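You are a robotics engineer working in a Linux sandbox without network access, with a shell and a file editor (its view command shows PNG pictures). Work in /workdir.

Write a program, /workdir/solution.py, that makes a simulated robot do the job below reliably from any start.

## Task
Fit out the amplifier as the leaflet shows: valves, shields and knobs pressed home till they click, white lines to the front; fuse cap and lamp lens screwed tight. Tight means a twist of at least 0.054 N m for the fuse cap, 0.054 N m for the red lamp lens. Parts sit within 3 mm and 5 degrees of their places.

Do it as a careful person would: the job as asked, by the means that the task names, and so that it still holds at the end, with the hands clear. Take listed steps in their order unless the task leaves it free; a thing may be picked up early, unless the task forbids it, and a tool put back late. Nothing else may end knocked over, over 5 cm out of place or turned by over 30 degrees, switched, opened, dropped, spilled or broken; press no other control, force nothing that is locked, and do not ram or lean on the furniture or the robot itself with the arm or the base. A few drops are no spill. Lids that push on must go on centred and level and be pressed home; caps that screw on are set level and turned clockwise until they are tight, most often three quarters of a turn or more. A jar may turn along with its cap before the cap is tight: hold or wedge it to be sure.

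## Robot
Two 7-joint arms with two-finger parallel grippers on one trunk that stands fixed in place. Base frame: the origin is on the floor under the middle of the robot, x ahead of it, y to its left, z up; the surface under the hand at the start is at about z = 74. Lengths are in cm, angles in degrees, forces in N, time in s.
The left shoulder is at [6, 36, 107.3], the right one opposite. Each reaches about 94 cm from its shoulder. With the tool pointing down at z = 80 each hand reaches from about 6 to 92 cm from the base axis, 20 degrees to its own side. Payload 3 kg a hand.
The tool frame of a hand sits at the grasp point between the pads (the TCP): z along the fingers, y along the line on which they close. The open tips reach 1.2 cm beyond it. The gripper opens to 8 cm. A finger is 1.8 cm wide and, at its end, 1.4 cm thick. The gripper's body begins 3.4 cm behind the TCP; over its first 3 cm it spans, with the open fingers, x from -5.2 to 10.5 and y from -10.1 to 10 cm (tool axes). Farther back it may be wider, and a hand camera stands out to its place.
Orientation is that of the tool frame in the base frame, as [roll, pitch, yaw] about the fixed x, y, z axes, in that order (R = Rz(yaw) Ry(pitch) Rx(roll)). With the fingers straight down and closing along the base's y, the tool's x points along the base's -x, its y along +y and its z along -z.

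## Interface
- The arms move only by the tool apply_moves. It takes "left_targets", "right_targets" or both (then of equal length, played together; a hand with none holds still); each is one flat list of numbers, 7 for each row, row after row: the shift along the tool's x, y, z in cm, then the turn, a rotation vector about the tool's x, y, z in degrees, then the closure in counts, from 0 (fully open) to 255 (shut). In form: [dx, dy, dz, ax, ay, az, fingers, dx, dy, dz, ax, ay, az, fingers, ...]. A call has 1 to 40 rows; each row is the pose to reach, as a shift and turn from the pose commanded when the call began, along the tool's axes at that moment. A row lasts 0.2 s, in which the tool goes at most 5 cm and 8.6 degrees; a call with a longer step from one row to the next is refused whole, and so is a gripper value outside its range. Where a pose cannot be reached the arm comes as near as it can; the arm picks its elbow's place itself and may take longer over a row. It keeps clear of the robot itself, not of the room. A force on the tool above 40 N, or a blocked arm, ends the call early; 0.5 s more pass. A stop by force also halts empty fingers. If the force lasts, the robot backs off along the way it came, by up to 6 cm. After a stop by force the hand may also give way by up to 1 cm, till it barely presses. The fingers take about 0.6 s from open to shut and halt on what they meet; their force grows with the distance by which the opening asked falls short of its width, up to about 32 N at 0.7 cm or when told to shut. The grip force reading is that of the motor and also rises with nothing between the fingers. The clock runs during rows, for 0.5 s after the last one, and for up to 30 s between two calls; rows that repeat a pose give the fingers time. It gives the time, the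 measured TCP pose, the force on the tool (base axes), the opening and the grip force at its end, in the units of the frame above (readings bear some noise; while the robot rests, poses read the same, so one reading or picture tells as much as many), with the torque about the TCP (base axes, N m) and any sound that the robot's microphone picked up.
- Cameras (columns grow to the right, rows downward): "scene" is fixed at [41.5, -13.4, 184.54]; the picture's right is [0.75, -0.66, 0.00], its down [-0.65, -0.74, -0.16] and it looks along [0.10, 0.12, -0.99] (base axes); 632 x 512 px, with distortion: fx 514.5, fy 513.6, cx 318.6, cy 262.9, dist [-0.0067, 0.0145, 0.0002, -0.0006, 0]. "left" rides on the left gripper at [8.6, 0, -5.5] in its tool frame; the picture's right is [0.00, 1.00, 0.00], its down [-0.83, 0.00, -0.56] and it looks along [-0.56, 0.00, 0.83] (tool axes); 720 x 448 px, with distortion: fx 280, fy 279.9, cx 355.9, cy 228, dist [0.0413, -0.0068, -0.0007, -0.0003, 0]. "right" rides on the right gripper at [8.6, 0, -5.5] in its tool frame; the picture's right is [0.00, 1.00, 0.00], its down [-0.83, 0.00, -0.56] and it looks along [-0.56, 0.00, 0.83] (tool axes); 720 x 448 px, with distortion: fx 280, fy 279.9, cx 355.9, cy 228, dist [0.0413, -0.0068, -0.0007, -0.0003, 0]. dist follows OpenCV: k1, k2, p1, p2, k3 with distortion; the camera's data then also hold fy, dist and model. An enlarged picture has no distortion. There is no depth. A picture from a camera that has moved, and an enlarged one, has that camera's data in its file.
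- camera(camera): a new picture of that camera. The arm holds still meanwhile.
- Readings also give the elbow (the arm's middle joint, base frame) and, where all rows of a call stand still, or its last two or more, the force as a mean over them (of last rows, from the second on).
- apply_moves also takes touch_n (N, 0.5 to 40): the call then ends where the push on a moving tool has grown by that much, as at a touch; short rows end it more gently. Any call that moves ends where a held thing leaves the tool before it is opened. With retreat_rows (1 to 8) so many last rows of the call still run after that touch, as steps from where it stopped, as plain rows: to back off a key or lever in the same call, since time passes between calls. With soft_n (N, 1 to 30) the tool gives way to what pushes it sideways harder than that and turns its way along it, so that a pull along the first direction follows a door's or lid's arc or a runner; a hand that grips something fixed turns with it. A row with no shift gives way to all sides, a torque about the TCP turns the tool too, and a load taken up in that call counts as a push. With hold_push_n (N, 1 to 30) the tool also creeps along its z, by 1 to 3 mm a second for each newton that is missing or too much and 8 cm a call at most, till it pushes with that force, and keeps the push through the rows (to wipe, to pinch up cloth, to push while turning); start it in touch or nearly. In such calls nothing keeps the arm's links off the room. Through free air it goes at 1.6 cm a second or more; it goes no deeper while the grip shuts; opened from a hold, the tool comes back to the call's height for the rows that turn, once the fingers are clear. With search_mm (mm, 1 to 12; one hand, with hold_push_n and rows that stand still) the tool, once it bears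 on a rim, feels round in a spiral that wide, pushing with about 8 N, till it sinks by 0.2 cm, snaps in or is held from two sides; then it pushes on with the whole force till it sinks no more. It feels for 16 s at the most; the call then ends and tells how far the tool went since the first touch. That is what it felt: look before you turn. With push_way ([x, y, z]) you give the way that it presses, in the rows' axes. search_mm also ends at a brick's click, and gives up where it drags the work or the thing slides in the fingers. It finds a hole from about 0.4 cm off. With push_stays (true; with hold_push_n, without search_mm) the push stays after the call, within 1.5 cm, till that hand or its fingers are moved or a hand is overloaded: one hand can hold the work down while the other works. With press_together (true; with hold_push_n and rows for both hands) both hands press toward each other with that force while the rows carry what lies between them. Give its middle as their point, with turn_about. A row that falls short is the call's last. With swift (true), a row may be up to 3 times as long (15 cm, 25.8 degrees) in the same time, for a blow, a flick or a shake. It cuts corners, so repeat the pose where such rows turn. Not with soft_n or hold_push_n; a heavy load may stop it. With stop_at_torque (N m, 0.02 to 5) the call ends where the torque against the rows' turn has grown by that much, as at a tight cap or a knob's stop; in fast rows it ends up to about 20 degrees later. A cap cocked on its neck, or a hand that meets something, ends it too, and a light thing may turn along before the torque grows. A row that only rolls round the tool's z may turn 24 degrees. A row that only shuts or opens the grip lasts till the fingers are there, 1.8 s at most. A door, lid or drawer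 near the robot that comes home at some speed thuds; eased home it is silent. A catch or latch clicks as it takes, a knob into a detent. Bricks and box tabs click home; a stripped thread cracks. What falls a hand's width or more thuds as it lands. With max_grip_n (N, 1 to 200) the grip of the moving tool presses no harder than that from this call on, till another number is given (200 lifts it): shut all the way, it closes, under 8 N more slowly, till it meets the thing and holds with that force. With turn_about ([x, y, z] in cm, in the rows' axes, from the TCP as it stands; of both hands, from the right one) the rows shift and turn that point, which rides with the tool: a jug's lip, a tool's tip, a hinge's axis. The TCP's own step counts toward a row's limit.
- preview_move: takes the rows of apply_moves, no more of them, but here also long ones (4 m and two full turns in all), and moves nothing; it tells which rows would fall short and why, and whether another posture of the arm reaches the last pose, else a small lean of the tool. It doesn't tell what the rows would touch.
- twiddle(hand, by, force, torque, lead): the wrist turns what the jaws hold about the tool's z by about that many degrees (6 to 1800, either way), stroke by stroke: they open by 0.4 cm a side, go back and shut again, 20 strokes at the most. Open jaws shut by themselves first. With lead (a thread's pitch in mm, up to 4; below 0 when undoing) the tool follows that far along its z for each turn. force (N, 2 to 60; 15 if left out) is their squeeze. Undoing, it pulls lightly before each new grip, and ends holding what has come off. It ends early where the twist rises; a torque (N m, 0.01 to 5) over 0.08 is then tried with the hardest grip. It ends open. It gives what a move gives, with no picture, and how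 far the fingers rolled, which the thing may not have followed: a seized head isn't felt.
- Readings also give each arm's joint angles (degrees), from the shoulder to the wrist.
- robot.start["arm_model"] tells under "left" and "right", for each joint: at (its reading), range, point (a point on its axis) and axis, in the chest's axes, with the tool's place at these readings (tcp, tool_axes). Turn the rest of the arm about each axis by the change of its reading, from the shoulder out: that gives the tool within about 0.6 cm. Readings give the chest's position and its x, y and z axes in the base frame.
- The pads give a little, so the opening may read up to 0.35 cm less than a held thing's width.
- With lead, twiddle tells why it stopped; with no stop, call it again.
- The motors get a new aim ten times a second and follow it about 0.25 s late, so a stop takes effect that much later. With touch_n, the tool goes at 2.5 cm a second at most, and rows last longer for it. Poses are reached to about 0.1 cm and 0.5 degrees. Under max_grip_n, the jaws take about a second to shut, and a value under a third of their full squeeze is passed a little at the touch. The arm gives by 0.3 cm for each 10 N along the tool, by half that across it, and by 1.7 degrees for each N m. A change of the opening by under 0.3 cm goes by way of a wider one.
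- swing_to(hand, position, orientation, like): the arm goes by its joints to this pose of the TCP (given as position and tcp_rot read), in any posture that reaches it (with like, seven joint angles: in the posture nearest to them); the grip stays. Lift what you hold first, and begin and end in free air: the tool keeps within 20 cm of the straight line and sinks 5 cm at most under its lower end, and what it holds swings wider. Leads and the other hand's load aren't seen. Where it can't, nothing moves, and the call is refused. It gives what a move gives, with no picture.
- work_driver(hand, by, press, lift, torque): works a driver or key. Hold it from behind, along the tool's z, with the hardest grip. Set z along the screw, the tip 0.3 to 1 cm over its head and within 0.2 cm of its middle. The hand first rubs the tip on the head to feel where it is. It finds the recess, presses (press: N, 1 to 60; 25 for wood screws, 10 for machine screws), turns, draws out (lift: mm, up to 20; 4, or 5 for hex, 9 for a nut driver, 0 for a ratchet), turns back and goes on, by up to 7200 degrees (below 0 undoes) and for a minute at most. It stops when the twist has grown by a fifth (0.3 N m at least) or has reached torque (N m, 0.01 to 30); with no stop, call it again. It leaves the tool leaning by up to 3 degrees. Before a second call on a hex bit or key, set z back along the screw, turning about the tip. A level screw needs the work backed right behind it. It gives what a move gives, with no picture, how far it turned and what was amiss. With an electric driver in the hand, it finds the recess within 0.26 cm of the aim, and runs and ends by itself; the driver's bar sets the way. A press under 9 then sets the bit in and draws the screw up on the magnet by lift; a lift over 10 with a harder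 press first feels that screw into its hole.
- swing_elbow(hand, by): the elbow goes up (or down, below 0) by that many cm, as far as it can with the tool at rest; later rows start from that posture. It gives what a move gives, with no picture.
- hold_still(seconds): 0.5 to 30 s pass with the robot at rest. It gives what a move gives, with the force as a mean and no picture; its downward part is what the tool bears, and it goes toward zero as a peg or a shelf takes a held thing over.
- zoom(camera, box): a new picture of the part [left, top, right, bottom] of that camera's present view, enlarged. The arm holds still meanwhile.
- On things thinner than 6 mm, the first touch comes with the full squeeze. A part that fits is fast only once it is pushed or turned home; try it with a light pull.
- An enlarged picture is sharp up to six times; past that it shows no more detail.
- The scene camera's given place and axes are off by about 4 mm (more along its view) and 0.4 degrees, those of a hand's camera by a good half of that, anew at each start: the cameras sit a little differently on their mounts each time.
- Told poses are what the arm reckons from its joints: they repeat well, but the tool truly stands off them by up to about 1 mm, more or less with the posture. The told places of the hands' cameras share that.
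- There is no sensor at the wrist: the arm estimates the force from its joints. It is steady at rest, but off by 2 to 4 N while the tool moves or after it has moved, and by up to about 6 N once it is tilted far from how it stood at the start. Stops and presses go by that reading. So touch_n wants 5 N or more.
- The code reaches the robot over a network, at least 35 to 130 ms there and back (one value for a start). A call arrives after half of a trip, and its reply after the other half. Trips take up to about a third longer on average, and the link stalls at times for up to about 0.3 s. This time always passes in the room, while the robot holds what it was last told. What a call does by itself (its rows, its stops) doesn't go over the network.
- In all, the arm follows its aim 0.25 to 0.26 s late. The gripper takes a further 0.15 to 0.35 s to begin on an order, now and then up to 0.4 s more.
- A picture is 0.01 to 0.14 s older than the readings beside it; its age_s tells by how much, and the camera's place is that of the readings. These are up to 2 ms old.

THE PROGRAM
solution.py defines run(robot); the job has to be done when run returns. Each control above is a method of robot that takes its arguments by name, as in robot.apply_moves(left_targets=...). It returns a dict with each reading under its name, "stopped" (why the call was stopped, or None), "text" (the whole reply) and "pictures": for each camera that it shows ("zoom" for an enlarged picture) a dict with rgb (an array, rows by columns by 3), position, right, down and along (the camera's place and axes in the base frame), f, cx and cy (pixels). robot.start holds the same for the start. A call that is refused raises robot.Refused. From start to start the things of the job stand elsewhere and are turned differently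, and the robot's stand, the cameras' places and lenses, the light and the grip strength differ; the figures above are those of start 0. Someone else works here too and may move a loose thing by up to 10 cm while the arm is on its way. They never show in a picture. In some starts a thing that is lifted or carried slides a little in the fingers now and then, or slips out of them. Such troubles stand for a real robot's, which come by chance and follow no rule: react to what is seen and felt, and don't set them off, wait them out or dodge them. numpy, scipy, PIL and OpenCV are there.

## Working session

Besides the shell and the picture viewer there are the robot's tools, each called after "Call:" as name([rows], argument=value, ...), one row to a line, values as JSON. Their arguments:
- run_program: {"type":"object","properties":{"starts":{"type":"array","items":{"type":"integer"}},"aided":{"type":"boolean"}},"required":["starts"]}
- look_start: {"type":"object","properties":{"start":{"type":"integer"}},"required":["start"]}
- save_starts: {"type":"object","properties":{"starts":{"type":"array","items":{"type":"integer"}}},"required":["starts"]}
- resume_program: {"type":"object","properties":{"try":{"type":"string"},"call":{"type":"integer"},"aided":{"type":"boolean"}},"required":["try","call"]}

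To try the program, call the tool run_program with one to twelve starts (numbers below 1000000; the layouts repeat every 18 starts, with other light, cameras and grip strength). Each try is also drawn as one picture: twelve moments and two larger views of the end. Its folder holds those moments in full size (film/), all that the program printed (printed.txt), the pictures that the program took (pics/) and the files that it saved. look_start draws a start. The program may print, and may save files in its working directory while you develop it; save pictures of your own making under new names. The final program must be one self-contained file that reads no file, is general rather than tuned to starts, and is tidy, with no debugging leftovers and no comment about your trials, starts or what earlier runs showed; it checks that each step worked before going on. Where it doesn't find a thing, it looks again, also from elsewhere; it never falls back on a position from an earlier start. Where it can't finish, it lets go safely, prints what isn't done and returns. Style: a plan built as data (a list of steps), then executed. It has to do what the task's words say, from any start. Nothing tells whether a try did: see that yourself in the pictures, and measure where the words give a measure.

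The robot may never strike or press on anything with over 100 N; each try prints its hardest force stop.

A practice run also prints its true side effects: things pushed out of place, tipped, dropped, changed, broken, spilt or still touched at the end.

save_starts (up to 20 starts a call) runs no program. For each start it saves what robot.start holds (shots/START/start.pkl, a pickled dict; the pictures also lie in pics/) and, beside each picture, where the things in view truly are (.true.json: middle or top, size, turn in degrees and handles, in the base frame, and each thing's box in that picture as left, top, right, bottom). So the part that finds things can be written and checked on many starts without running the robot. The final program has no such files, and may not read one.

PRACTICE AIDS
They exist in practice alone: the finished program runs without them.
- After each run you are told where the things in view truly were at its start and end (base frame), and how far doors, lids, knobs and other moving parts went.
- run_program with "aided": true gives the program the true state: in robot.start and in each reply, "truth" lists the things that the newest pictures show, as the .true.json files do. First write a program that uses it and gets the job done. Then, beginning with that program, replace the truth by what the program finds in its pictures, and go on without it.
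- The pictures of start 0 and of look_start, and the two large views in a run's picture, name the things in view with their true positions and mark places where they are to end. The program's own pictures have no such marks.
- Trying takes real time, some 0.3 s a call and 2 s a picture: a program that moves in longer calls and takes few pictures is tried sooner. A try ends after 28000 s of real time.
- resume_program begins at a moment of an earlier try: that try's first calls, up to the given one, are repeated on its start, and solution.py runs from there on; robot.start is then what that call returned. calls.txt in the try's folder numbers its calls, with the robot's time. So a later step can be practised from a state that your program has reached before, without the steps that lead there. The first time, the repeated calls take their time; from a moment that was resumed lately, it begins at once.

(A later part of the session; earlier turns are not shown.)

```bash
cd /workdir && wc -l src/*.py && cat src/00_head.py src/05_kinds.py src/10_geom.py
```

```text
   45 src/00_head.py
   26 src/05_kinds.py
  105 src/10_geom.py
  145 src/20_view.py
  139 src/25_amp.py
  160 src/27_room.py
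  202 src/28_see.py
  125 src/29_stray.py
  260 src/30_arm.py
  182 src/40_grasp.py
  224 src/50_job.py
  172 src/55_job.py
  144 src/60_fit.py
   39 src/90_plan.py
 1968 total
"""Fit out the valve amplifier in the order of its leaflet.

Lengths are in cm and angles in degrees. The amplifier's frame has x toward its back, y to
the left and z up from the table. A hand's attitude is a yaw about the vertical and a lean
about its closing axis; a positive lean tips the hand toward its camera's side.
"""
import math
import re
from contextlib import suppress
from dataclasses import dataclass, field, replace
from functools import cached_property, partial
from itertools import chain, islice, product

import cv2
import numpy as np
from scipy.ndimage import gaussian_filter1d
from scipy.optimize import least_squares
from scipy.spatial.transform import Rotation

TABLE = 74.0
UP = np.array([0.0, 0.0, 1.0])

# The hand, in tool axes. The pad's outline is that of its far side, as the camera sees it.
CAMERA = np.array([8.6, 0.0, -5.5])
FULL_GAP = 8.0
FULL_SQUEEZE = 200
PAD_HALF_WIDTH = 0.872
PAD_OUTLINE = ((-0.565, 0.7), (-0.565, 0), (0.085, 0), (0.31, 0.16), (0.55, 0), (0.8, 0),
               (1.03, 0.035), (1.38, 0.135), (1.67, 0.295), (1.85, 0.7))

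# The amplifier.
DECK = 5.6
VALVE_ROW, FRONT_ROW = -0.6, -6.9
PREAMP_SOCKETS = (14.0, 8.6, 3.2)
OCTAL_SOCKETS = (-2.7, -8.4, -14.1)
SHAFTS = (14.0, 9.3, 4.6, -0.1, -4.8)
PILOT_LAMP, FUSE_HOLDER = -9.5, -14.2
PREAMP_FACE, OCTAL_FACE = 6.42, 7.1
PANEL_EDGE = -3.95
LABELS = ([(-4.8, y) for y in SHAFTS + (PILOT_LAMP, FUSE_HOLDER)]
          + [(-3.3, y) for y in PREAMP_SOCKETS + OCTAL_SOCKETS])


class Trouble(Exception):
    """A step did not work as it should."""


@dataclass(frozen=True)
class Kind:
    """A sort of part. Heights on it are above its foot, those of its foot above the table."""
    name: str
    radius: float
    height: float
    tips: float             # where the fingertips end on it
    keyed: bool             # whether it has a white line
    mouth: float            # its foot as it meets its place
    entered: float          # its foot once it is in far enough to be let go
    home: float             # its foot once it is fitted
    push: float             # the hardest push that fitting it may take, in N
    squeeze: float = FULL_SQUEEZE


PREAMP = Kind("preamp valve", 1.05, 5.3, 2.4, True, 7.1, 6.8, 5.7, 17.0)
SHIELD = Kind("shield", 1.45, 5.8, 3.7, False, 11.0, 7.7, 5.8, 10.0)
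POWER = Kind("power valve", 1.5, 10.2, 6.8, True, 7.1, 6.85, 5.7, 26.0)
RECTIFIER = Kind("rectifier", 1.5, 8.6, 5.2, True, 7.1, 6.85, 5.7, 26.0)
FUSE = Kind("fuse", 0.3, 3.2, 1.7, False, 7.8, 6.85, 6.3, 6.0, squeeze=12.0)
CAP = Kind("fuse cap", 0.9, 2.0, 0.4, False, 8.8, 7.72, 7.2, 5.0)
LENS = Kind("lamp lens", 0.85, 2.0, 0.25, False, 7.4, 6.54, 6.0, 5.0)
KNOB = Kind("knob", 1.05, 1.6, 0.25, True, 7.0, 6.5, 5.9, 11.0)
LOOSE_KINDS = (SHIELD, KNOB, CAP, LENS)


# ---------------------------------------------------------------- geometry

def about_z(angle):
    c, s = math.cos(math.radians(angle)), math.sin(math.radians(angle))
    return np.array([[c, -s, 0], [s, c, 0], [0, 0, 1.0]])


def about_y(angle):
    c, s = math.cos(math.radians(angle)), math.sin(math.radians(angle))
    return np.array([[c, 0, s], [0, 1.0, 0], [-s, 0, c]])


def wrap(angle):
    return (angle + 180.0) % 360.0 - 180.0


def unit(v):
    return v / np.maximum(np.linalg.norm(v, axis=-1, keepdims=True), 1e-9)


def bearing(v):
    return math.degrees(math.atan2(v[1], v[0]))


def heading(angle):
    angle = np.radians(angle)
    return np.stack([np.cos(angle), np.sin(angle), np.zeros_like(angle)], -1)


def best_of(scored):
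    """Of pairs of a score and a thing, the one with the highest score."""
    return max(scored, key=lambda pair: pair[0], default=(0.0, None))


def lathe(profile):
    """Points of a round shape about the z axis, given as pairs of a radius and a height."""
    return np.vstack([heading(np.arange(0.0, 360, 10)) * radius + UP * z for radius, z in profile])


def drum(radius, low, high):
    return lathe(((radius, low), (radius, high)))


def dome(radius, low, high):
    return lathe([(radius * way[0], low + (high - low) * way[1]) for way in heading([0, 25, 50, 80])])


@dataclass(frozen=True)
class Frame:
    """A level frame: its origin and its turn about the vertical."""
    origin: np.ndarray
    yaw: float = 0.0

    def to_base(self, points):
        return np.asarray(points, float) @ about_z(self.yaw).T + self.origin

    def from_base(self, points):
        return (np.asarray(points, float) - self.origin) @ about_z(self.yaw)

    def at(self, x, y, z):
        return Frame(self.to_base([x, y, z]), self.yaw)

    def differs(self, other, by):
        points = grid(10, 10, 10)
        return np.linalg.norm((self.to_base(points) - other.to_base(points))[..., :2], axis=-1).max() > by


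BASE = Frame(np.zeros(3))


@dataclass(frozen=True)
class Pose:
    """A hand's pose. The yaw is not wrapped: it tells how far the wrist is wound."""
    point: np.ndarray
    yaw: float = 0.0
    lean: float = 0.0
    roll: float = 0.0

    @cached_property
    def axes(self):
        c, s = math.cos(math.radians(self.roll)), math.sin(math.radians(self.roll))
        return about_z(self.yaw) @ about_y(-self.lean) @ np.array([[-1, 0, 0], [0, c, -s], [0, -s, -c]])

    def shifted(self, shift):
        return replace(self, point=self.point + shift)

    def raised(self, height):
        return self.shifted(UP * height)

    def toward(self, other, share):
        return Pose(self.point + share * (other.point - self.point),
                    self.yaw + share * (other.yaw - self.yaw),
                    self.lean + share * (other.lean - self.lean),
                    self.roll + share * (other.roll - self.roll))

    def turned(self, pivot, angle):
        return replace(self, point=pivot + about_z(angle) @ (self.point - pivot), yaw=self.yaw + angle)

    def to_base(self, points):
        return np.asarray(points, float) @ self.axes.T + self.point

    def from_base(self, points):
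        return (np.asarray(points, float) - self.point) @ self.axes
```

```bash
cd /workdir && cat src/20_view.py src/25_amp.py src/27_room.py
```

```text
# ---------------------------------------------------------------- pictures

CAMERA_AXES = about_y(-34.2) @ about_z(90.0)


class View:
    """A picture, levelled in brightness and tint, and the hand and camera that took it."""

    def __init__(self, picture, hand, gap, mount):
        self.hand, self.gap = hand, gap
        rgb = np.asarray(picture["rgb"], np.float32)
        some = rgb[::4, ::4].reshape(-1, 3) + 1.0
        level = np.percentile(some.mean(-1), 75)
        tint = np.median(some / some.mean(-1, keepdims=True), 0)
        self.rgb = rgb / (max(level, 4.0) * np.clip(tint, 0.88, 1.12)).astype(np.float32)
        self.gray = self.rgb.mean(-1)
        self.shade = np.log(self.gray + 0.08)
        self.red = (self.rgb[..., 0] - self.rgb[..., 1]) / (3 * self.gray + 0.3)
        self.yellow = (self.rgb[..., 1] - self.rgb[..., 2]) / (3 * self.gray + 0.3)
        self.size = np.array(self.gray.shape[::-1])
        self.focal = np.array([picture["f"], picture.get("fy", picture["f"])])
        self.centre = np.array([picture["cx"], picture["cy"]])
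        self.dist = np.array(picture.get("dist", np.zeros(5)), float)
        self.remount(mount)

    @cached_property
    def colours(self):
        return np.dstack([self.shade, 4 * self.red, 4 * self.yellow])

    def remount(self, mount):
        """Place the camera on the hand, off its nominal seat by a shift and a turn in tool axes."""
        self.eye = self.hand.to_base(CAMERA + mount[:3])
        self.axes = self.hand.axes @ cv2.Rodrigues(np.radians(mount[3:]))[0] @ CAMERA_AXES

    def project(self, points):
        local = (np.asarray(points, float) - self.eye) @ self.axes
        depth = np.maximum(local[..., 2], 0.01)
        x, y = np.clip(local[..., 0] / depth, -1.7, 1.7), np.clip(local[..., 1] / depth, -1.7, 1.7)
        k1, k2, p1, p2, k3 = self.dist
        r2 = x * x + y * y
        k = 1 + r2 * (k1 + r2 * (k2 + r2 * k3))
        bent = np.stack([x * k + 2 * p1 * x * y + p2 * (r2 + 2 * x * x),
                         y * k + p1 * (r2 + 2 * y * y) + 2 * p2 * x * y], -1)
        return bent * self.focal + self.centre

    def shows(self, points, margin=2):
        pixels = self.project(points)
        return ((pixels >= margin) & (pixels <= self.size - 1 - margin)).all(-1)

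    def sample(self, image, points):
        """The image's values at a 2-D array of points in space."""
        pixels = self.project(points).astype(np.float32)
        return cv2.remap(image, pixels[..., 0], pixels[..., 1], cv2.INTER_LINEAR,
                         borderMode=cv2.BORDER_REPLICATE)

    def unhidden(self, shapes=()):
        """A picture that is 1 where neither the fingers nor some convex shapes are in the way."""
        mask = np.ones(self.gray.shape, np.float32)
        mask[[0, -1]] = mask[:, [0, -1]] = 0
        finger = np.array([(x, self.gap / 2 + y, z) for x in (-1.05, 1.05)
                           for y, z in ((-0.1, 1.3), (1.7, 1.3), (2.9, -2.0), (2.9, -5.0), (-0.1, -5.0))])
        for shape in (*shapes, *(self.hand.to_base(finger * (1, side, 1)) for side in (-1, 1))):
            cv2.fillConvexPoly(mask, cv2.convexHull(self.project(shape).astype(np.int32)), 0)
        return mask

    def pixel_size(self, point):
        return float(np.linalg.norm(point - self.eye) / self.focal[0])


def grid(half_x, half_y, pitch):
    """Points of a level patch about the origin; rows run along x, columns along y."""
    nx, ny = round(half_x / pitch), round(half_y / pitch)
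    x, y = np.mgrid[-nx:nx + 1, -ny:ny + 1] * pitch
    return np.stack([x, y, np.zeros_like(x)], -1)


def disc(points, centre, radius, soft):
    """1 inside a disc and 0 outside it, with a soft edge."""
    distance = np.hypot(points[..., 0] - centre[0], points[..., 1] - centre[1])
    return np.clip((radius - distance) / soft + 0.5, 0, 1)


def correlate(image, pattern, mask=None):
    mask = None if mask is None else mask.astype(np.float32)
    scores = cv2.matchTemplate(image.astype(np.float32), pattern.astype(np.float32),
                               cv2.TM_CCOEFF_NORMED, mask=mask)
    return np.where(np.abs(scores) <= 1.001, scores, 0.0)


def peak(scores):
    """The best score and its offset from the middle of the map, to a fraction of a cell."""
    i, j = np.unravel_index(np.argmax(scores), scores.shape)
    if min(i, j) == 0 or i == scores.shape[0] - 1 or j == scores.shape[1] - 1:
        return 0.0, np.zeros(2)
    fine = [0.5 * (a - c) / min(a - 2 * b + c, -1e-9)
            for a, b, c in (scores[i - 1:i + 2, j], scores[i, j - 1:j + 2])]
    return float(scores[i, j]), np.array([i, j]) + fine - (np.array(scores.shape) - 1) / 2


def find_edges(view, image, free, shape, span):
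    """Probe across a convex shape's outline for the places where the image falls most steeply.

    Gives weights that mix the shape's points into the probed ones, and for each of these the
    outward way, the edge's pixel and the fall there.
    """
    pixels = view.project(shape)
    size = view.pixel_size(shape.mean(0))
    corners = cv2.convexHull(pixels.astype(np.float32), returnPoints=False).ravel()
    sides = pixels[np.roll(corners, -1)] - pixels[corners]
    run = np.r_[0, np.cumsum(np.linalg.norm(sides, axis=1))]
    side, share = np.divmod(np.interp((np.arange(120) + 0.5) / 120 * run[-1], run, np.arange(len(run))), 1)
    side = side.astype(int)
    ends = np.eye(len(shape))
    mix = ends[corners[side]] * (1 - share[:, None]) + ends[np.roll(corners, -1)[side]] * share[:, None]
    outward = unit(sides[side] @ [[0, -1], [1, 0]])
    steps = np.arange(-span / size - 4, span / size + 4, 0.25)
    probes = ((mix @ pixels)[:, None] + steps[:, None] * outward[:, None]).astype(np.float32)
    profile = cv2.remap(cv2.GaussianBlur(image, (0, 0), 1.0), probes, None, cv2.INTER_LINEAR)
    seen = cv2.remap(free, probes, None, cv2.INTER_NEAREST).all(1)
    steep = cv2.GaussianBlur(profile[:, 8:-16] - profile[:, 16:-8], (9, 1), 2.0)
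    rows, best = np.arange(len(mix)), steep.argmax(1)
    fall = profile[rows, best] - profile[rows, best + 24]
    return mix[seen], outward[seen], probes[rows, best + 12][seen], fall[seen]


def fit_outline(sights, shape, guess, span, contrast):
    """Fit a convex shape(p) to its outline in sights, each a view, an image and a mask.

    The images are brighter inside the outline. Gives p and the share of the outline that agrees.
    """
    p = np.array(guess, float)
    for span in (span, span / 2, span / 4, 0.05):
        edges = [(view, *find_edges(view, image, free, shape(p), span)) for view, image, free in sights]

        def errors(q):
            misses = [((mix @ view.project(shape(q)) - pixels) * outward).sum(1)[fall > contrast]
                      * view.pixel_size(shape(p).mean(0)) for view, mix, outward, pixels, fall in edges]
            return np.concatenate(misses + [0.01 * (q - guess)])

        fit = least_squares(errors, p, loss="cauchy", f_scale=max(span / 6, 0.025))
        p = fit.x
    grain = max(0.05, 0.8 * sights[0][0].pixel_size(shape(p).mean(0)))
    return p, np.sum(np.abs(fit.fun[:-len(p)]) < grain) / (120 * len(sights))


# ---------------------------------------------------------------- seeing the amplifier

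MARK_PITCH = 0.025


@dataclass
class Mark:
    """A flat pattern at a known place on the amplifier."""
    place: tuple
    pattern: np.ndarray
    mask: np.ndarray = None


def pin_holes(points, y, octal, soft):
    ring, hole = (0.875, 0.135) if octal else (0.595, 0.077)
    angles = np.arange(8) * 45.0 + 22.5 if octal else np.arange(-4, 5) * 36.0
    return sum(disc(points, way * ring + [0, y, 0], hole, soft) for way in heading(angles))


def socket_marks():
    marks = []
    for octal, sockets, face, inner, outer in ((False, PREAMP_SOCKETS, PREAMP_FACE, 0.4, 0.78),
                                               (True, OCTAL_SOCKETS, OCTAL_FACE, 0.62, 1.2)):
        points = grid(outer, outer, MARK_PITCH)
        radius = np.linalg.norm(points, axis=-1)
        pattern = 1 - pin_holes(points, 0.0, octal, 0.06)
        marks += [Mark((VALVE_ROW, y, face), pattern, (radius > inner) & (radius < outer))
                  for y in sockets]
    return marks


def label_marks(view, amp):
    """Learn the look of the deck's lettering, which stays in sight when the sockets are full."""
    patches = {(x, y, DECK): amp.at(x, y, DECK).to_base(grid(0.5, 1.9, MARK_PITCH)) for x, y in LABELS}
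    return [Mark(place, view.sample(view.gray, points))
            for place, points in patches.items() if view.shows(points).all()]


def sight(view, image, frame, mark, slack, least):
    """The pixel at which a mark is seen that should lie at a frame's origin, or None."""
    half = (np.array(mark.pattern.shape) - 1) / 2 * MARK_PITCH
    if not view.shows(frame.to_base(grid(*half, 0.25))).all():
        return None
    patch = view.sample(image, frame.to_base(grid(*(half + slack), MARK_PITCH)))
    score, offset = peak(correlate(patch, mark.pattern, mark.mask))
    return view.project(frame.to_base([*(offset * MARK_PITCH), 0])) if score > least else None


def sight_marks(view, amp, marks, slack):
    """Pairs of a mark's place on the amplifier and the pixel at which the view shows it."""
    pairs = [(mark.place, sight(view, view.gray, amp.at(*mark.place), mark, slack, 0.72))
             for mark in marks]
    return [(place, pixel) for place, pixel in pairs if pixel is not None]


def sight_pads(view, slack):
    """Pairs of a wide open finger pad's place in the room and the pixel at which it is seen."""
    pairs = []
    for side in (-1, 1):
        pattern = np.ones(grid(1.2, 0.45, MARK_PITCH / 4).shape[:2], np.float32)
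        corners = ((np.array(PAD_OUTLINE) - (0.3, 0.1)) * (1, side) + (1.2, 0.45)) * 4 / MARK_PITCH
        cv2.fillPoly(pattern, [np.round(corners[:, ::-1]).astype(np.int32)], 0)
        place = view.hand.to_base([-PAD_HALF_WIDTH, side * (FULL_GAP / 2 + 0.1), 0.3])
        mark = Mark(place, cv2.blur(pattern, (5, 5))[::4, ::4])
        face = Pose(place, view.hand.yaw, view.hand.lean + 90)
        pairs.append((place, sight(view, np.clip(view.rgb.max(-1), 0.3, 0.6), face, mark, slack, 0.9)))
    return [(place, pixel) for place, pixel in pairs if pixel is not None]


def sighting_errors(view, frame, sightings):
    places = frame.to_base([place for place, _ in sightings])
    misses = view.project(places) - [pixel for _, pixel in sightings]
    return (misses * ((places - view.eye) @ view.axes[:, 2:]) / view.focal).ravel()


def spot_amplifier(view, around):
    """Search a wide view for the amplifier; gives its frame, or None."""
    pitch = 0.2
    strip, tops = grid(5.6, 18.0, pitch) + [-3.6, 0, 0], grid(2.0, 7.8, pitch)
    panel = (strip[..., 0] < PANEL_EDGE) & (np.abs(strip[..., 1]) < 16.7)
    deck = 1.0 - panel + sum(disc(strip, (FRONT_ROW, y), 0.6, pitch) for y in SHAFTS)
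    sockets = sum(disc(tops, (0, y), 1.5, pitch) - 2 * disc(tops, (0, y), 0.45, pitch)
                  - pin_holes(tops, y, True, pitch) for y in (-5.7, 0.0, 5.7))
    image = np.log(view.gray + 0.1)
    best, found = 1.15, None
    for yaw in np.arange(-30.0, 31.0, 2.5):
        frame = Frame(np.array([around[0], around[1], TABLE]), yaw)
        scores = 0
        for pattern, place in ((deck, (-3.6, 0, DECK)),
                               (sockets, (VALVE_ROW, OCTAL_SOCKETS[1], OCTAL_FACE))):
            half = (np.array(pattern.shape) - 1) / 2 * pitch + [18, 24]
            patch = view.sample(image, frame.at(*place).to_base(grid(*half, pitch)))
            scores = scores + correlate(patch, pattern)
        score, offset = peak(scores)
        if score > best:
            best, found = score, frame.at(*(offset * pitch), 0)
    return found


def refit_amplifier(view, amp, marks, slack=0.6):
    """The amplifier's frame as one view shows it, or None if it is not about where expected."""
    sightings = sight_marks(view, amp, marks, slack)
    if len(sightings) < 3:
        return None

    def frame(p):
        return Frame(amp.origin + p[:3], amp.yaw + p[3])

    def errors(p):
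        return np.append(sighting_errors(view, frame(p), sightings), p * [0.01, 0.01, 0.05, 0.02])

    fit = least_squares(errors, np.zeros(4), loss="soft_l1", f_scale=0.015)
    return frame(fit.x) if np.median(np.abs(fit.fun[:-4])) < 0.04 else None


def calibrate(amp_views, pad_views, amp, mount):
    """Solve for the amplifier's frame and for how the camera sits on its mount."""
    marks = socket_marks()
    for slack in (0.9, 0.3):
        sockets = [(view, seen) for view in amp_views if (seen := sight_marks(view, amp, marks, slack))]
        pads = [(view, seen) for view in pad_views if (seen := sight_pads(view, slack))]
        if len(sockets) < 4 or max((len(seen) for _, seen in pads), default=0) < 2:
            raise Trouble("the sockets or the fingers are not seen clearly")

        def errors(p):
            for view in amp_views + pad_views:
                view.remount(p[:6])
            return np.concatenate([sighting_errors(view, Frame(p[6:9], p[9]), s) for view, s in sockets]
                                  + [2 * sighting_errors(view, BASE, s) for view, s in pads]
                                  + [p[:6] * 0.03, [(p[8] - TABLE) * 0.05]])

        fit = least_squares(errors, np.r_[mount, amp.origin, amp.yaw], loss="soft_l1", f_scale=0.03)
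        mount, amp = fit.x[:6], Frame(fit.x[6:9], fit.x[9])
        misfit = np.median(np.abs(errors(fit.x)))
    if misfit > 0.05:
        raise Trouble("the views of the amplifier do not agree")
    return amp, mount


# ---------------------------------------------------------------- what stands on the table

RACK_TOP = 1.8
RACK_PLACES = ([(PREAMP, a, 0.0, 1.1) for a in (0.0, 7.0, 14.0)]
               + [(POWER, a, 6.0, 0.4) for a in (5.8, 12.8)]
               + [(RECTIFIER, -1.2, 6.0, 0.4), (FUSE, -4.2, 0.0, 0.3)])
RACK_MIDDLE, RACK_HALF = (5.8, 3.0), (11.5, 5.6)

# Middle of the top (x, y, z), half length, half width and corner radius.
AMP_SOLIDS = ([((0, 0, DECK), 9.4, 16.8, 0), ((6.6, 0, 10.3), 0, 0, 1.75),
               ((6.5, 8.5, 11.0), 1.3, 3.3, 0), ((6.5, 8.5, 10.4), 2.5, 2.5, 0),
               ((6.5, -9.5, 12.0), 1.3, 4.2, 0), ((6.5, -9.5, 11.3), 2.5, 3.3, 0),
               ((FRONT_ROW, PILOT_LAMP, 7.4), 0, 0, 0.55),
               ((FRONT_ROW, FUSE_HOLDER, 7.8), 0, 0, 0.6), ((FRONT_ROW, FUSE_HOLDER, 7.1), 0, 0, 0.9)]
              + [((VALVE_ROW, y, 7.1), 0, 0, 1.5) for y in PREAMP_SOCKETS + OCTAL_SOCKETS]
              + [((FRONT_ROW, y, 7.0), 0, 0, 0.3) for y in SHAFTS])
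AMPLE_ROOM = 1.5


@dataclass(frozen=True)
class Solid:
    """An upright block with rounded corners; its frame lies in the middle of its top."""
    frame: Frame
    half_x: float
    half_y: float
    radius: float

    def distance(self, points):
        local = self.frame.from_base(points)
        over = np.abs(local[..., :2]) - (self.half_x, self.half_y)
        side = np.linalg.norm(np.maximum(over, 0), axis=-1) + np.minimum(over.max(-1), 0) - self.radius
        outside = np.hypot(np.maximum(side, 0), np.maximum(local[..., 2], 0))
        return outside + np.minimum(np.maximum(side, local[..., 2]), 0)


@dataclass(eq=False)
class Part:
    """A part and its pose. At a turn of 0 its white line faces the robot; it tilts as a hand leans."""
    kind: Kind
    foot: np.ndarray
    turn: float = 0.0
    tilt: float = 0.0
    fitted: bool = False

    @property
    def axes(self):
        return about_z(self.turn) @ about_y(-self.tilt)

    @property
    def middle(self):
        return self.to_base(UP * self.kind.height / 2)

    @property
    def top(self):
        return self.to_base(UP * self.kind.height)

    @property
    def upright(self):
        return self.tilt < 1

    @property
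    def lying(self):
        return 30 < self.tilt < 150

    @property
    def solid(self):
        top = Frame(np.r_[self.middle[:2], self.shape()[:, 2].max()], self.turn)
        length = self.kind.height / 2 * abs(math.sin(math.radians(self.tilt)))
        return Solid(top, max(length - 0.7 * self.kind.radius, 0.0), 0, self.kind.radius)

    def shape(self, margin=0.0):
        return self.to_base(drum(self.kind.radius + margin, -margin, self.kind.height + margin))

    def to_base(self, points):
        return np.asarray(points, float) @ self.axes.T + self.foot

    def from_base(self, points):
        return (np.asarray(points, float) - self.foot) @ self.axes

    def moved(self, shift, turn=0.0, tilt=0.0):
        """The same part, shifted, and turned and tilted about its middle."""
        part = replace(self, turn=self.turn + turn, tilt=self.tilt + tilt)
        return replace(part, foot=part.foot + self.middle - part.middle + shift)

    def reversed(self):
        return self.moved(0, 180, 180 - 2 * self.tilt)

    def resting(self, floor):
        return self.moved(UP * (floor - self.shape()[:, 2].min()))

    def take_pose(self, other):
        self.foot, self.turn, self.tilt = other.foot, other.turn, other.tilt

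    def among(self, parts, within):
        return any(part.kind is self.kind and math.dist(part.middle, self.middle) < within for part in parts)


@dataclass
class Room:
    amp: Frame = None
    rack: Frame = None
    leaflet: Frame = None
    wall: Frame = None
    parts: list = field(default_factory=list)
    clutter: list = field(default_factory=list)

    def loose(self):
        return [part for part in self.parts if not part.fitted]

    def bases(self):
        """The solids that parts may rest on, beside the table."""
        return [Solid(self.amp.at(*AMP_SOLIDS[0][0]), *AMP_SOLIDS[0][1:]),
                Solid(self.rack.at(*RACK_MIDDLE, RACK_TOP), *RACK_HALF, 0)]

    def floor(self, points):
        """The height of what lies under some points."""
        return np.max([np.where(base.distance(points * (1, 1, 0)) < 0, base.frame.origin[2], TABLE)
                       for base in self.bases()], 0)

    def admits(self, part):
        """Whether a further part can be at a pose."""
        top = part.solid.frame.origin
        return not part.among(self.parts, 1.8 * part.kind.radius) and all(s.distance(top) > 0 for s in self.solids())

    def shift_bases(self, amp, rack):
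        """Note new places of the amplifier and the rack, and of the parts on them."""
        for base, old, new in zip(self.bases(), (self.amp, self.rack), (amp, rack)):
            for part in self.parts:
                if base.distance(part.middle * (1, 1, 0)) < 0:
                    part.foot, part.turn = new.to_base(old.from_base(part.foot)), part.turn + new.yaw - old.yaw
        self.amp, self.rack = amp, rack

    def solids(self, without=None):
        if self.amp is None:
            return [Solid(Frame(np.array([70.0, 0.0, TABLE + 18])), 40, 60, 0)]
        solids = [Solid(self.amp.at(*top), *plan) for top, *plan in AMP_SOLIDS]
        solids += [part.solid for part in self.parts if part is not without]
        if self.rack:
            solids.append(self.bases()[1])
        if self.leaflet:
            solids += [Solid(self.leaflet.at(10 + 0.5 * (z - 2), 0, z), 10, 21.2, 0)
                       for z in (2, 4, 6, 9, 12, 16, 20, 24, 28)]
        if self.wall:
            solids.append(Solid(self.wall.at(0, 20, 100), 80, 23, 0))
        return solids + self.clutter


def clearance(centres, radii, solids):
    """For each row of balls, the least room that is left to the table and to the solids."""
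    room = np.minimum(centres[..., 2] - radii - TABLE, AMPLE_ROOM)
    low = centres[..., 2] - radii - AMPLE_ROOM
    for solid in solids:
        x, y, top = solid.frame.origin
        span = math.hypot(solid.half_x, solid.half_y) + solid.radius + AMPLE_ROOM + radii
        near = (low < top) & (np.abs(centres[..., 0] - x) < span) & (np.abs(centres[..., 1] - y) < span)
        rows, columns = np.nonzero(near)
        room[near] = np.minimum(room[near], solid.distance(centres[near]) - radii[columns])
    return room.min(-1)
```

```bash
cd /workdir && cat src/28_see.py src/29_stray.py
```

```text
# ---------------------------------------------------------------- seeing the other things

MAP_PITCH = 0.15
TABLE_MAP = grid(33.0, 60.0, MAP_PITCH) + (68.0, -2.0, TABLE)
WIDE_MAP = grid(40.0, 66.0, MAP_PITCH) + (64.0, 2.0, TABLE)


def mosaic(views, image_name, points):
    """What most of the views show at a 2-D array of points."""
    layers = np.ma.array([view.sample(getattr(view, image_name), points) for view in views],
                         mask=[view.sample(view.unhidden(), points) < 1 for view in views])
    return np.ma.median(layers, 0).filled(np.ma.median(layers))


def turned_map(image, frame, half_x, half_y):
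    """A part of an image of the table, laid out along a frame."""
    cells = (frame.to_base(grid(half_x, half_y, MAP_PITCH)) - TABLE_MAP[0, 0]) / MAP_PITCH
    return cv2.remap(image.astype(np.float32), cells[..., 1::-1].astype(np.float32), None,
                     cv2.INTER_LINEAR, borderMode=cv2.BORDER_REPLICATE)


def best_box(image, around, half, box, yaws, prepare=lambda patch: patch):
    """The mean and the frame of the box that is brightest in an image of the table."""
    found = []
    for yaw in yaws:
        frame = Frame(np.array([*around, TABLE]), yaw)
        size = [2 * round(length / MAP_PITCH) + 1 for length in box]
        means = cv2.blur(prepare(turned_map(image, frame, *half)), size[::-1], borderType=cv2.BORDER_CONSTANT)
        mean, offset = peak(means)
        found.append((mean, frame.at(*(offset * MAP_PITCH), 0)))
    return best_of(found)


def spot_leaflet(views, amp):
    """The middle of the leaflet's lower edge, or None."""
    def step_up(patch):
        return np.clip(np.roll(patch, -3, 0) - np.maximum(np.roll(patch, 3, 0), -0.1), 0, 0.3)

    shade = mosaic(views, "shade", TABLE_MAP + 0.2 * UP)
    mean, frame = best_box(shade - np.median(shade), amp.to_base([22, 0, 0])[:2], (11, 42), (0.15, 20.8),
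                           np.arange(-35.0, 36), step_up)
    return frame if mean > 0.13 else None


def spot_wall(views, amp):
    """The foot of the wall to the left of the amplifier, which is warmer in tint than the table, or None."""
    points = amp.at(0, 58, 0).to_base(grid(28.0, 25.0, 0.5))
    warmth = np.percentile(mosaic(views, "red", points) + mosaic(views, "yellow", points), 30, axis=0)
    step = np.convolve(np.minimum(warmth - np.median(warmth[:25]), 0.03), np.repeat([0.1, -0.1], 10), "valid")
    return Frame(points[len(points) // 2, step.argmax() + 10], amp.yaw) if step.max() > 0.013 else None


def spot_rack(views):
    points = TABLE_MAP + RACK_TOP * UP
    wood = (mosaic(views, "red", points) > 0.06) & (mosaic(views, "yellow", points) > 0.06)
    mean, frame = best_box(wood, (68, 25), (42, 42), RACK_HALF, np.arange(-80.0, 81, 2))
    return frame.at(-RACK_MIDDLE[0], -RACK_MIDDLE[1], 0) if mean > 0.5 else None


def fit_rack(views, rack, in_the_way, span):
    """The rack's frame as the views show it, or None if it is not about where expected."""
    corners = np.array([(x, y, 0) for x in (-1, 1) for y in (-1, 1)]) * (*np.subtract(RACK_HALF, 0.5), 0)
    block = (corners[:, None] + lathe(((0.5, 0.0), (0.5, RACK_TOP)))[::3]).reshape(-1, 3) + (*RACK_MIDDLE, 0)

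    def frame(p):
        return Frame(rack.origin + (p[0], p[1], 0), rack.yaw + p[2])

    sights = [(view, np.minimum(view.red, view.yellow), view.unhidden(in_the_way)) for view in views]
    p, share = fit_outline(sights, lambda p: frame(p).to_base(block), np.zeros(3), span, 0.04)
    return frame(p) if share > 0.2 else None


def racked_parts(rack):
    return [Part(kind, rack.to_base(place), rack.yaw) for kind, *place in RACK_PLACES]


def locate_rack(views):
    """The rack's frame, or None."""
    rack = spot_rack(views)
    rack = rack and fit_rack(views, rack, [], 1.5)
    return rack and (fit_rack(views, rack, [part.shape(0.3) for part in racked_parts(rack)], 0.5) or rack)


def spot_clutter(views, known):
    """Solids for the gaudy things that lie about: low ones for leads, tall ones for the rest."""
    points = TABLE_MAP + 0.4 * UP
    gaudy = np.hypot(mosaic(views, "red", points), mosaic(views, "yellow", points)) > 0.17
    for solid in known:
        gaudy &= solid.distance(TABLE_MAP) > 2.5
    count, labels = cv2.connectedComponents(cv2.dilate(gaudy.astype(np.uint8), np.ones((5, 5), np.uint8)))
    solids = []
    for blob in (np.uint8(labels == label) for label in range(1, count)):
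        middle, size, yaw = cv2.minAreaRect(np.argwhere(blob))
        half = np.array(size) * MAP_PITCH / 2
        if half.max() > 4.0:
            bulky = cv2.erode(blob, np.ones((24, 24), np.uint8)).any()
            top = TABLE_MAP[0, 0] + (*np.multiply(middle, MAP_PITCH), 8.0 if bulky else 1.5)
            half += 2.5 if bulky else np.where(half == half.max(), 3.0, -0.3)
            solids.append(Solid(Frame(top, yaw), *half, 0))
    return solids


def ring_means(image, inner, outer, sectors):
    """About each point of a map, the means over the sectors of a ring, sorted."""
    points = grid(outer, outer, MAP_PITCH)
    radius = np.linalg.norm(points, axis=-1)
    sector = (np.arctan2(points[..., 1], points[..., 0]) / (2 * np.pi) % 1 * sectors).astype(int)
    kernels = [(radius >= inner) & (radius <= outer) & (sector == k) for k in range(sectors)]
    return np.sort([cv2.filter2D(image, -1, kernel / kernel.sum()) for kernel in kernels], 0)


def likeness(view, kind, points):
    """How much each point of the table looks as if such a part stood on it; 1 is plainly so."""
    points = points + UP * {CAP: 1.3, LENS: 1.5}.get(kind, kind.height)
    shade, red, yellow = (view.sample(image, points) for image in (view.shade, view.red, view.yellow))
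    if kind is KNOB:
        signs = [(ring_means(yellow, 0.85, 1.15, 4)[1] - ring_means(yellow, 0, 0.6, 1)[0]) / 0.025,
                 (ring_means(shade, 0.9, 1.2, 4)[:2].mean(0) - ring_means(shade, 0.2, 0.75, 4)[1]) / 0.4]
    elif kind is SHIELD:
        signs = [(ring_means(shade, 0.85, 1.25, 6)[0] - ring_means(shade, 0, 0.45, 1)[0]) / 1.0,
                 (0.07 - ring_means(yellow + red, 0, 1.2, 1)[0]) / 0.03]
    elif kind is CAP:
        signs = [(ring_means(shade, 1.4, 1.9, 6)[1] - ring_means(shade, 0.3, 0.75, 6)[-1]) / 0.6,
                 (0.06 - ring_means(np.abs(yellow + red), 0, 1.2, 1)[0]) / 0.03]
    else:
        signs = [(ring_means(red, 0, 0.55, 4)[0] - 1.5 * ring_means(red, 1.1, 1.6, 8)[-1]) / 0.3]
    seen = cv2.erode(view.sample(view.unhidden(), points), np.ones((13, 13), np.uint8)) == 1
    return np.clip(np.min(signs, 0), 0, 1.3) * seen


def spot_parts(views, kind, solids):
    """Places on the table that look like such a part from two sides, with scores, best first."""
    maps = np.sort([cv2.dilate(likeness(view, kind, TABLE_MAP), np.ones((3, 3), np.uint8))
                    for view in views], 0)
    scores = cv2.GaussianBlur(0.25 * maps[-1] + 0.55 * maps[-2] + 0.2 * maps[-3:][0], (0, 0), 0.8)
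    found = []
    while scores.max() > 0.3:
        cell = np.unravel_index(scores.argmax(), scores.shape)
        if all(solid.distance(TABLE_MAP[cell]) > 0.4 for solid in solids):
            found.append((float(scores[cell]), TABLE_MAP[cell]))
        scores[np.linalg.norm(TABLE_MAP - TABLE_MAP[cell], axis=-1) < 2 * kind.radius] = 0
    return found


OUTLINES = {KNOB: ((0.88, 1.6),), SHIELD: ((0.7, 5.8),), CAP: ((0.88, 0.0), (0.88, 1.9), (0.8, 2.0)),
            LENS: ((0.76, 1.1), (0.71, 1.45), (0.54, 1.74), (0.3, 1.93), (0.02, 2.0))}


def line_turn(views, top):
    """The turn of the white line on a knob's top, and how many times brighter than the top it is."""
    angles = np.arange(0.0, 360, 0.5)
    spokes = top + heading(angles + 180)[:, None] * np.linspace(0.3, 0.75, 12)[:, None]
    light = sum((view.sample(view.gray, spokes).mean(1) for view in views if view.shows(spokes).all()),
                np.full(len(angles), 1e-3))
    near = np.abs(wrap(angles - angles[light.argmax()])) < 40
    line = near & (light >= (light.max() + np.median(light)) / 2)
    return bearing(line @ heading(angles)), light.max() / np.median(light)


def fit_part(view, kind, near, reach=1.6):
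    """The foot and turn of such a part standing near a place, or None."""
    points = grid(reach + 2.0, reach + 2.0, MAP_PITCH) + near
    scores = cv2.GaussianBlur(likeness(view, kind, points), (0, 0), 1.0)
    scores[np.linalg.norm(points - near, axis=-1) > reach] = 0
    if scores.max() < 0.25:
        return None
    rough = points[np.unravel_index(scores.argmax(), scores.shape)]
    shape = rough + lathe(OUTLINES[kind])
    sights = [(view, view.red if kind is LENS else -view.shade, view.unhidden())]
    shift, share = fit_outline(sights, lambda p: shape + (*p, 0), np.zeros(2), 0.3, 0.15)
    foot = rough + (*shift, 0)
    turn, contrast = line_turn([view], foot + UP * kind.height) if kind.keyed else (0.0, np.inf)
    return Frame(foot, turn) if share > 0.45 and contrast > 1.5 else None


# The radius on which a valve's white line lies, the height of its middle and half its length.
STRIPS = {PREAMP: (1.05, 3.2, 1.2), POWER: (1.65, 2.55, 0.9), RECTIFIER: (1.65, 2.55, 0.9)}


def strip_turn(view, part):
    """The turn of the white line on an upright valve, or None if the line is on its far side."""
    (radius, height, half), pitch, width = STRIPS[part.kind], 0.01, 26
    facing = bearing(view.eye - part.foot)
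    across = heading(facing + 90)

    def slopes(shift, slant, length, points):
        axis = shift * across + (UP + slant * across) * np.linspace(-length, length, 60)[:, None, None]
        shade = view.sample(view.shade, part.foot + UP * height + axis + points)
        return gaussian_filter1d(shade, 2.5, order=1, mode="nearest")

    def symmetry(axis):
        rim = across * np.arange(0.7 * radius, radius + 0.08, pitch)[:, None]
        return np.prod([np.tanh(slopes(*axis, 2 * half, side * rim) / 0.025) for side in (-1, 1)], 0).sum()

    axis = max(product(np.arange(-0.35, 0.35, pitch), np.arange(-0.04, 0.045, 0.01)), key=symmetry)
    angles = facing + np.degrees(np.arange(-1.2, 1.2, pitch / radius))
    slope = np.median(slopes(*axis, half, heading(angles) * (radius + 0.02)), 0)
    rise, fall = np.maximum(slope[:-width], 0), -slope[width:]
    best = np.argmax(rise * fall)
    return wrap(angles[best + width // 2] + 180) if min(rise[best], fall[best]) > 0.04 else None


# ---------------------------------------------------------------- seeing parts that have strayed

# Colours, as in View.colours.
HOLE, BLACK, DARK, GLASS, STEEL, WHITE = ((shade, 0, 0) for shade in (-2.3, -1.6, -1.3, -0.9, 0.1, 0.45))
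NICKEL, RED, CREAM = (-0.3, 0.08, 0.12), (-0.65, 1.6, 0.06), (0.1, 0.16, 0.48)


def valve_looks(radius, pin_ring, neck, low, high, top):
    """A valve's glass, its getter, its plate between two mica discs, and its pins."""
    shoulder = top - 0.93 * radius
    return [(GLASS, np.vstack([drum(radius, neck, neck), dome(radius, shoulder, top)])),
            (DARK, dome(0.94 * radius, shoulder, top - 0.06)),
            (DARK, drum(0.57 * radius, low + 0.05, high - 0.05)),
            *((NICKEL, drum(0.86 * radius, z - 0.05, z + 0.05)) for z in (low, high)),
            *((NICKEL, drum(0.09 * pin_ring, 0.1, min(neck, 1.25)) + way * pin_ring)
              for way in heading(np.arange(10.0, 360, 60)))]


def octal_base(colour):
    return [(colour, drum(0.4, 0, 1.25)), (colour, drum(1.63, 1.25, 3.8))]


# Each kind of part as convex pieces with their colours.
LOOKS = {
    PREAMP: valve_looks(1.05, 0.6, 0.68, 1.55, 3.45, 5.27),
    POWER: valve_looks(1.5, 0.88, 3.8, 4.6, 8.15, 10.2) + octal_base(BLACK),
    RECTIFIER: valve_looks(1.5, 0.88, 3.8, 4.6, 6.9, 8.6) + octal_base(RED),
    SHIELD: [(STEEL, drum(1.45, 0, 5.7)), (DARK, drum(1.3, 0, 0)), (NICKEL, drum(1.35, 5.7, 5.8)),
             (BLACK, drum(0.7, 5.8, 5.8))],
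    FUSE: [(WHITE, drum(0.3, 0.72, 2.48)), (STEEL, drum(0.32, 0, 0.72)), (STEEL, drum(0.32, 2.48, 3.2))],
    CAP: [(BLACK, drum(0.9, 0, 2.0)), (HOLE, drum(0.65, 0, 0))],
    LENS: [(NICKEL, drum(0.85, 0, 1.0)), (DARK, drum(0.62, 0, 0)), (RED, dome(0.78, 1.0, 2.0))],
    KNOB: [(CREAM, drum(1.0, 0.2, 1.6)), (CREAM, drum(1.15, 0, 0.2)), (GLASS, drum(0.35, 0, 0)),
           (DARK, drum(0.88, 1.6, 1.6))],
}
# How well each kind matches its looks where it is plainly seen.
PLAIN_MATCH = {PREAMP: 0.37, POWER: 0.43, RECTIFIER: 0.44, SHIELD: 0.49, FUSE: 0.57, CAP: 0.68, LENS: 0.58, KNOB: 0.6}


def paint(view, part, floor, cells, pitch):
    """How a part would look on a level patch through its middle: its colours and its cover."""
    image = np.zeros((2 * cells + 1, 2 * cells + 1, 4), np.float32)
    middle, eye_height = part.middle, part.from_base(view.eye)[2]
    for colour, piece in sorted(LOOKS[part.kind], reverse=True,
                                key=lambda look: (look[0] is GLASS, abs(look[1][:, 2].mean() - eye_height))):
        rays = np.maximum(part.to_base(piece), (-np.inf, -np.inf, floor)) - view.eye
        flat = view.eye + rays * (middle[2] - view.eye[2]) / rays[:, 2:] - middle
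        corners = ((flat[:, 1::-1] / pitch + cells) * 16).astype(np.int32)
        cv2.fillConvexPoly(image, cv2.convexHull(corners), (*colour, 1), shift=4)
    return image


def edge_ways(image, faint):
    """The ways in which an image's edges run, as vectors at twice their angle and up to 1 long."""
    a, b = np.gradient(cv2.GaussianBlur(image, (0, 0), 1.2), axis=(0, 1))
    ways = np.dstack([(a * a - b * b).sum(-1), 2 * (a * b).sum(-1)])
    return ways / ((a * a + b * b).sum(-1, keepdims=True) + faint ** 2)


def match(views, part, room, reach):
    """A score, about 1 for a plain sight, and the part shifted level to where the views show it best."""
    def slide(image, pattern):
        return cv2.matchTemplate(np.float32(image), np.float32(pattern), cv2.TM_CCORR)

    kind, scores = part.kind, 0
    pitch = max(kind.radius / 14, 0.045)
    cells, more = round((0.75 * math.hypot(kind.height, 2 * kind.radius) + 0.3) / pitch), round(reach / pitch)
    points = grid((cells + more) * pitch, (cells + more) * pitch, pitch) + part.middle
    floor = min(room.floor(part.middle), part.middle[2])
    for view in views:
        model, seen = paint(view, part, floor, cells, pitch), view.sample(view.colours, points)
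        edges, cover, hues = edge_ways(model, 0.12), model[..., 3:] / (model[..., 3].sum() + 1), model[..., :3]
        misfit = slide((seen ** 2).sum(-1), cover) - 2 * slide(seen, cover * hues) + (cover * hues ** 2).sum()
        scores += slide(edge_ways(seen, 0.03), edges) / (np.linalg.norm(edges, axis=-1).sum() + 1) - 0.15 * misfit
    cell = np.unravel_index(scores.argmax(), scores.shape)
    return scores[cell] / len(views) / PLAIN_MATCH[kind], part.moved((*(np.subtract(cell, more) * pitch), 0))


def refine(views, part, room, strides):
    """Climb from a pose of a part to the nearest one that fits the views best."""
    score, part = match(views, part, room, 0.4)
    steps = [(0, 5, 0), (0, 0, 5), (0.3, 0, 0)] if part.lying else [(0.3, 0, 0)]
    for stride, (rise, turn, tilt) in product(strides, steps):
        tries = [part.moved(UP * rise * by, turn * by, tilt * by) for by in (stride, -stride)]
        score, part = best_of([(score, part)] + [match(views, one, room, 0.2 + 0.2 * stride) for one in tries])
    return score, part


def find_part(views, guess, room):
    """A score and the pose of a part that stands or lies near a guess and is none of those known."""
    def likeliest(scored, count):
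        ranked = sorted(scored, key=lambda pair: -pair[0])
        return list(islice((pair for pair in ranked if room.admits(pair[1])), count))

    attitudes = [(0, 0), (0, 180)] + [(turn, 90) for turn in range(0, 360, 12)]
    floors = np.unique(room.floor(guess.middle + grid(2.0, 2.0, 2.0)))
    poses = [guess] + [guess.moved(0, turn, tilt - guess.tilt).resting(floor)
                       for (turn, tilt), floor in product(attitudes, floors)]
    rough = likeliest((match(views, pose, room, 2.2) for pose in poses), 4)
    better = likeliest((refine(views, part, room, (2, 1, 0.5)) for _, part in rough), 1)
    return best_of(likeliest((refine(views, either, room, (1, 1, 0.5, 0.25))
                              for _, part in better for either in (part, part.reversed())), 1))


def spot_changes(before, after, kind, room, explained):
    """Places where two sets of the same views differ as by such a part, but for some shapes."""
    points = np.dstack([WIDE_MAP[..., :2], room.floor(WIDE_MAP) + kind.radius])
    layers = []
    for old, new in zip(before, after):
        change = cv2.GaussianBlur(new.sample(new.colours, points) - old.sample(old.colours, points), (0, 0), 1)
        change -= np.median((new.colours - old.colours)[::4, ::4], (0, 1))
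        layer = np.clip((np.linalg.norm(change, axis=-1) - 0.13) / 0.3, 0, 1)
        layer *= new.sample(new.unhidden(explained), points) == 1
        layers.append(cv2.GaussianBlur(layer, (0, 0), 0.5 * kind.radius / MAP_PITCH))
    scores, found = np.sort(layers, 0)[-4:].mean(0), []
    while len(found) < 12 and scores.max() > 0.2:
        cell = np.unravel_index(scores.argmax(), scores.shape)
        blobs = cv2.connectedComponents(np.uint8(scores > 0.4 * scores[cell]))[1]
        near = np.linalg.norm((points - points[cell])[..., :2], axis=-1) < kind.height + kind.radius
        blob = near & (blobs == blobs[cell])
        found.append((float(scores[cell]), points[blob].mean(0)))
        scores[cv2.dilate(np.uint8(blob), np.ones((9, 9), np.uint8)) > 0] = 0
    return found
```

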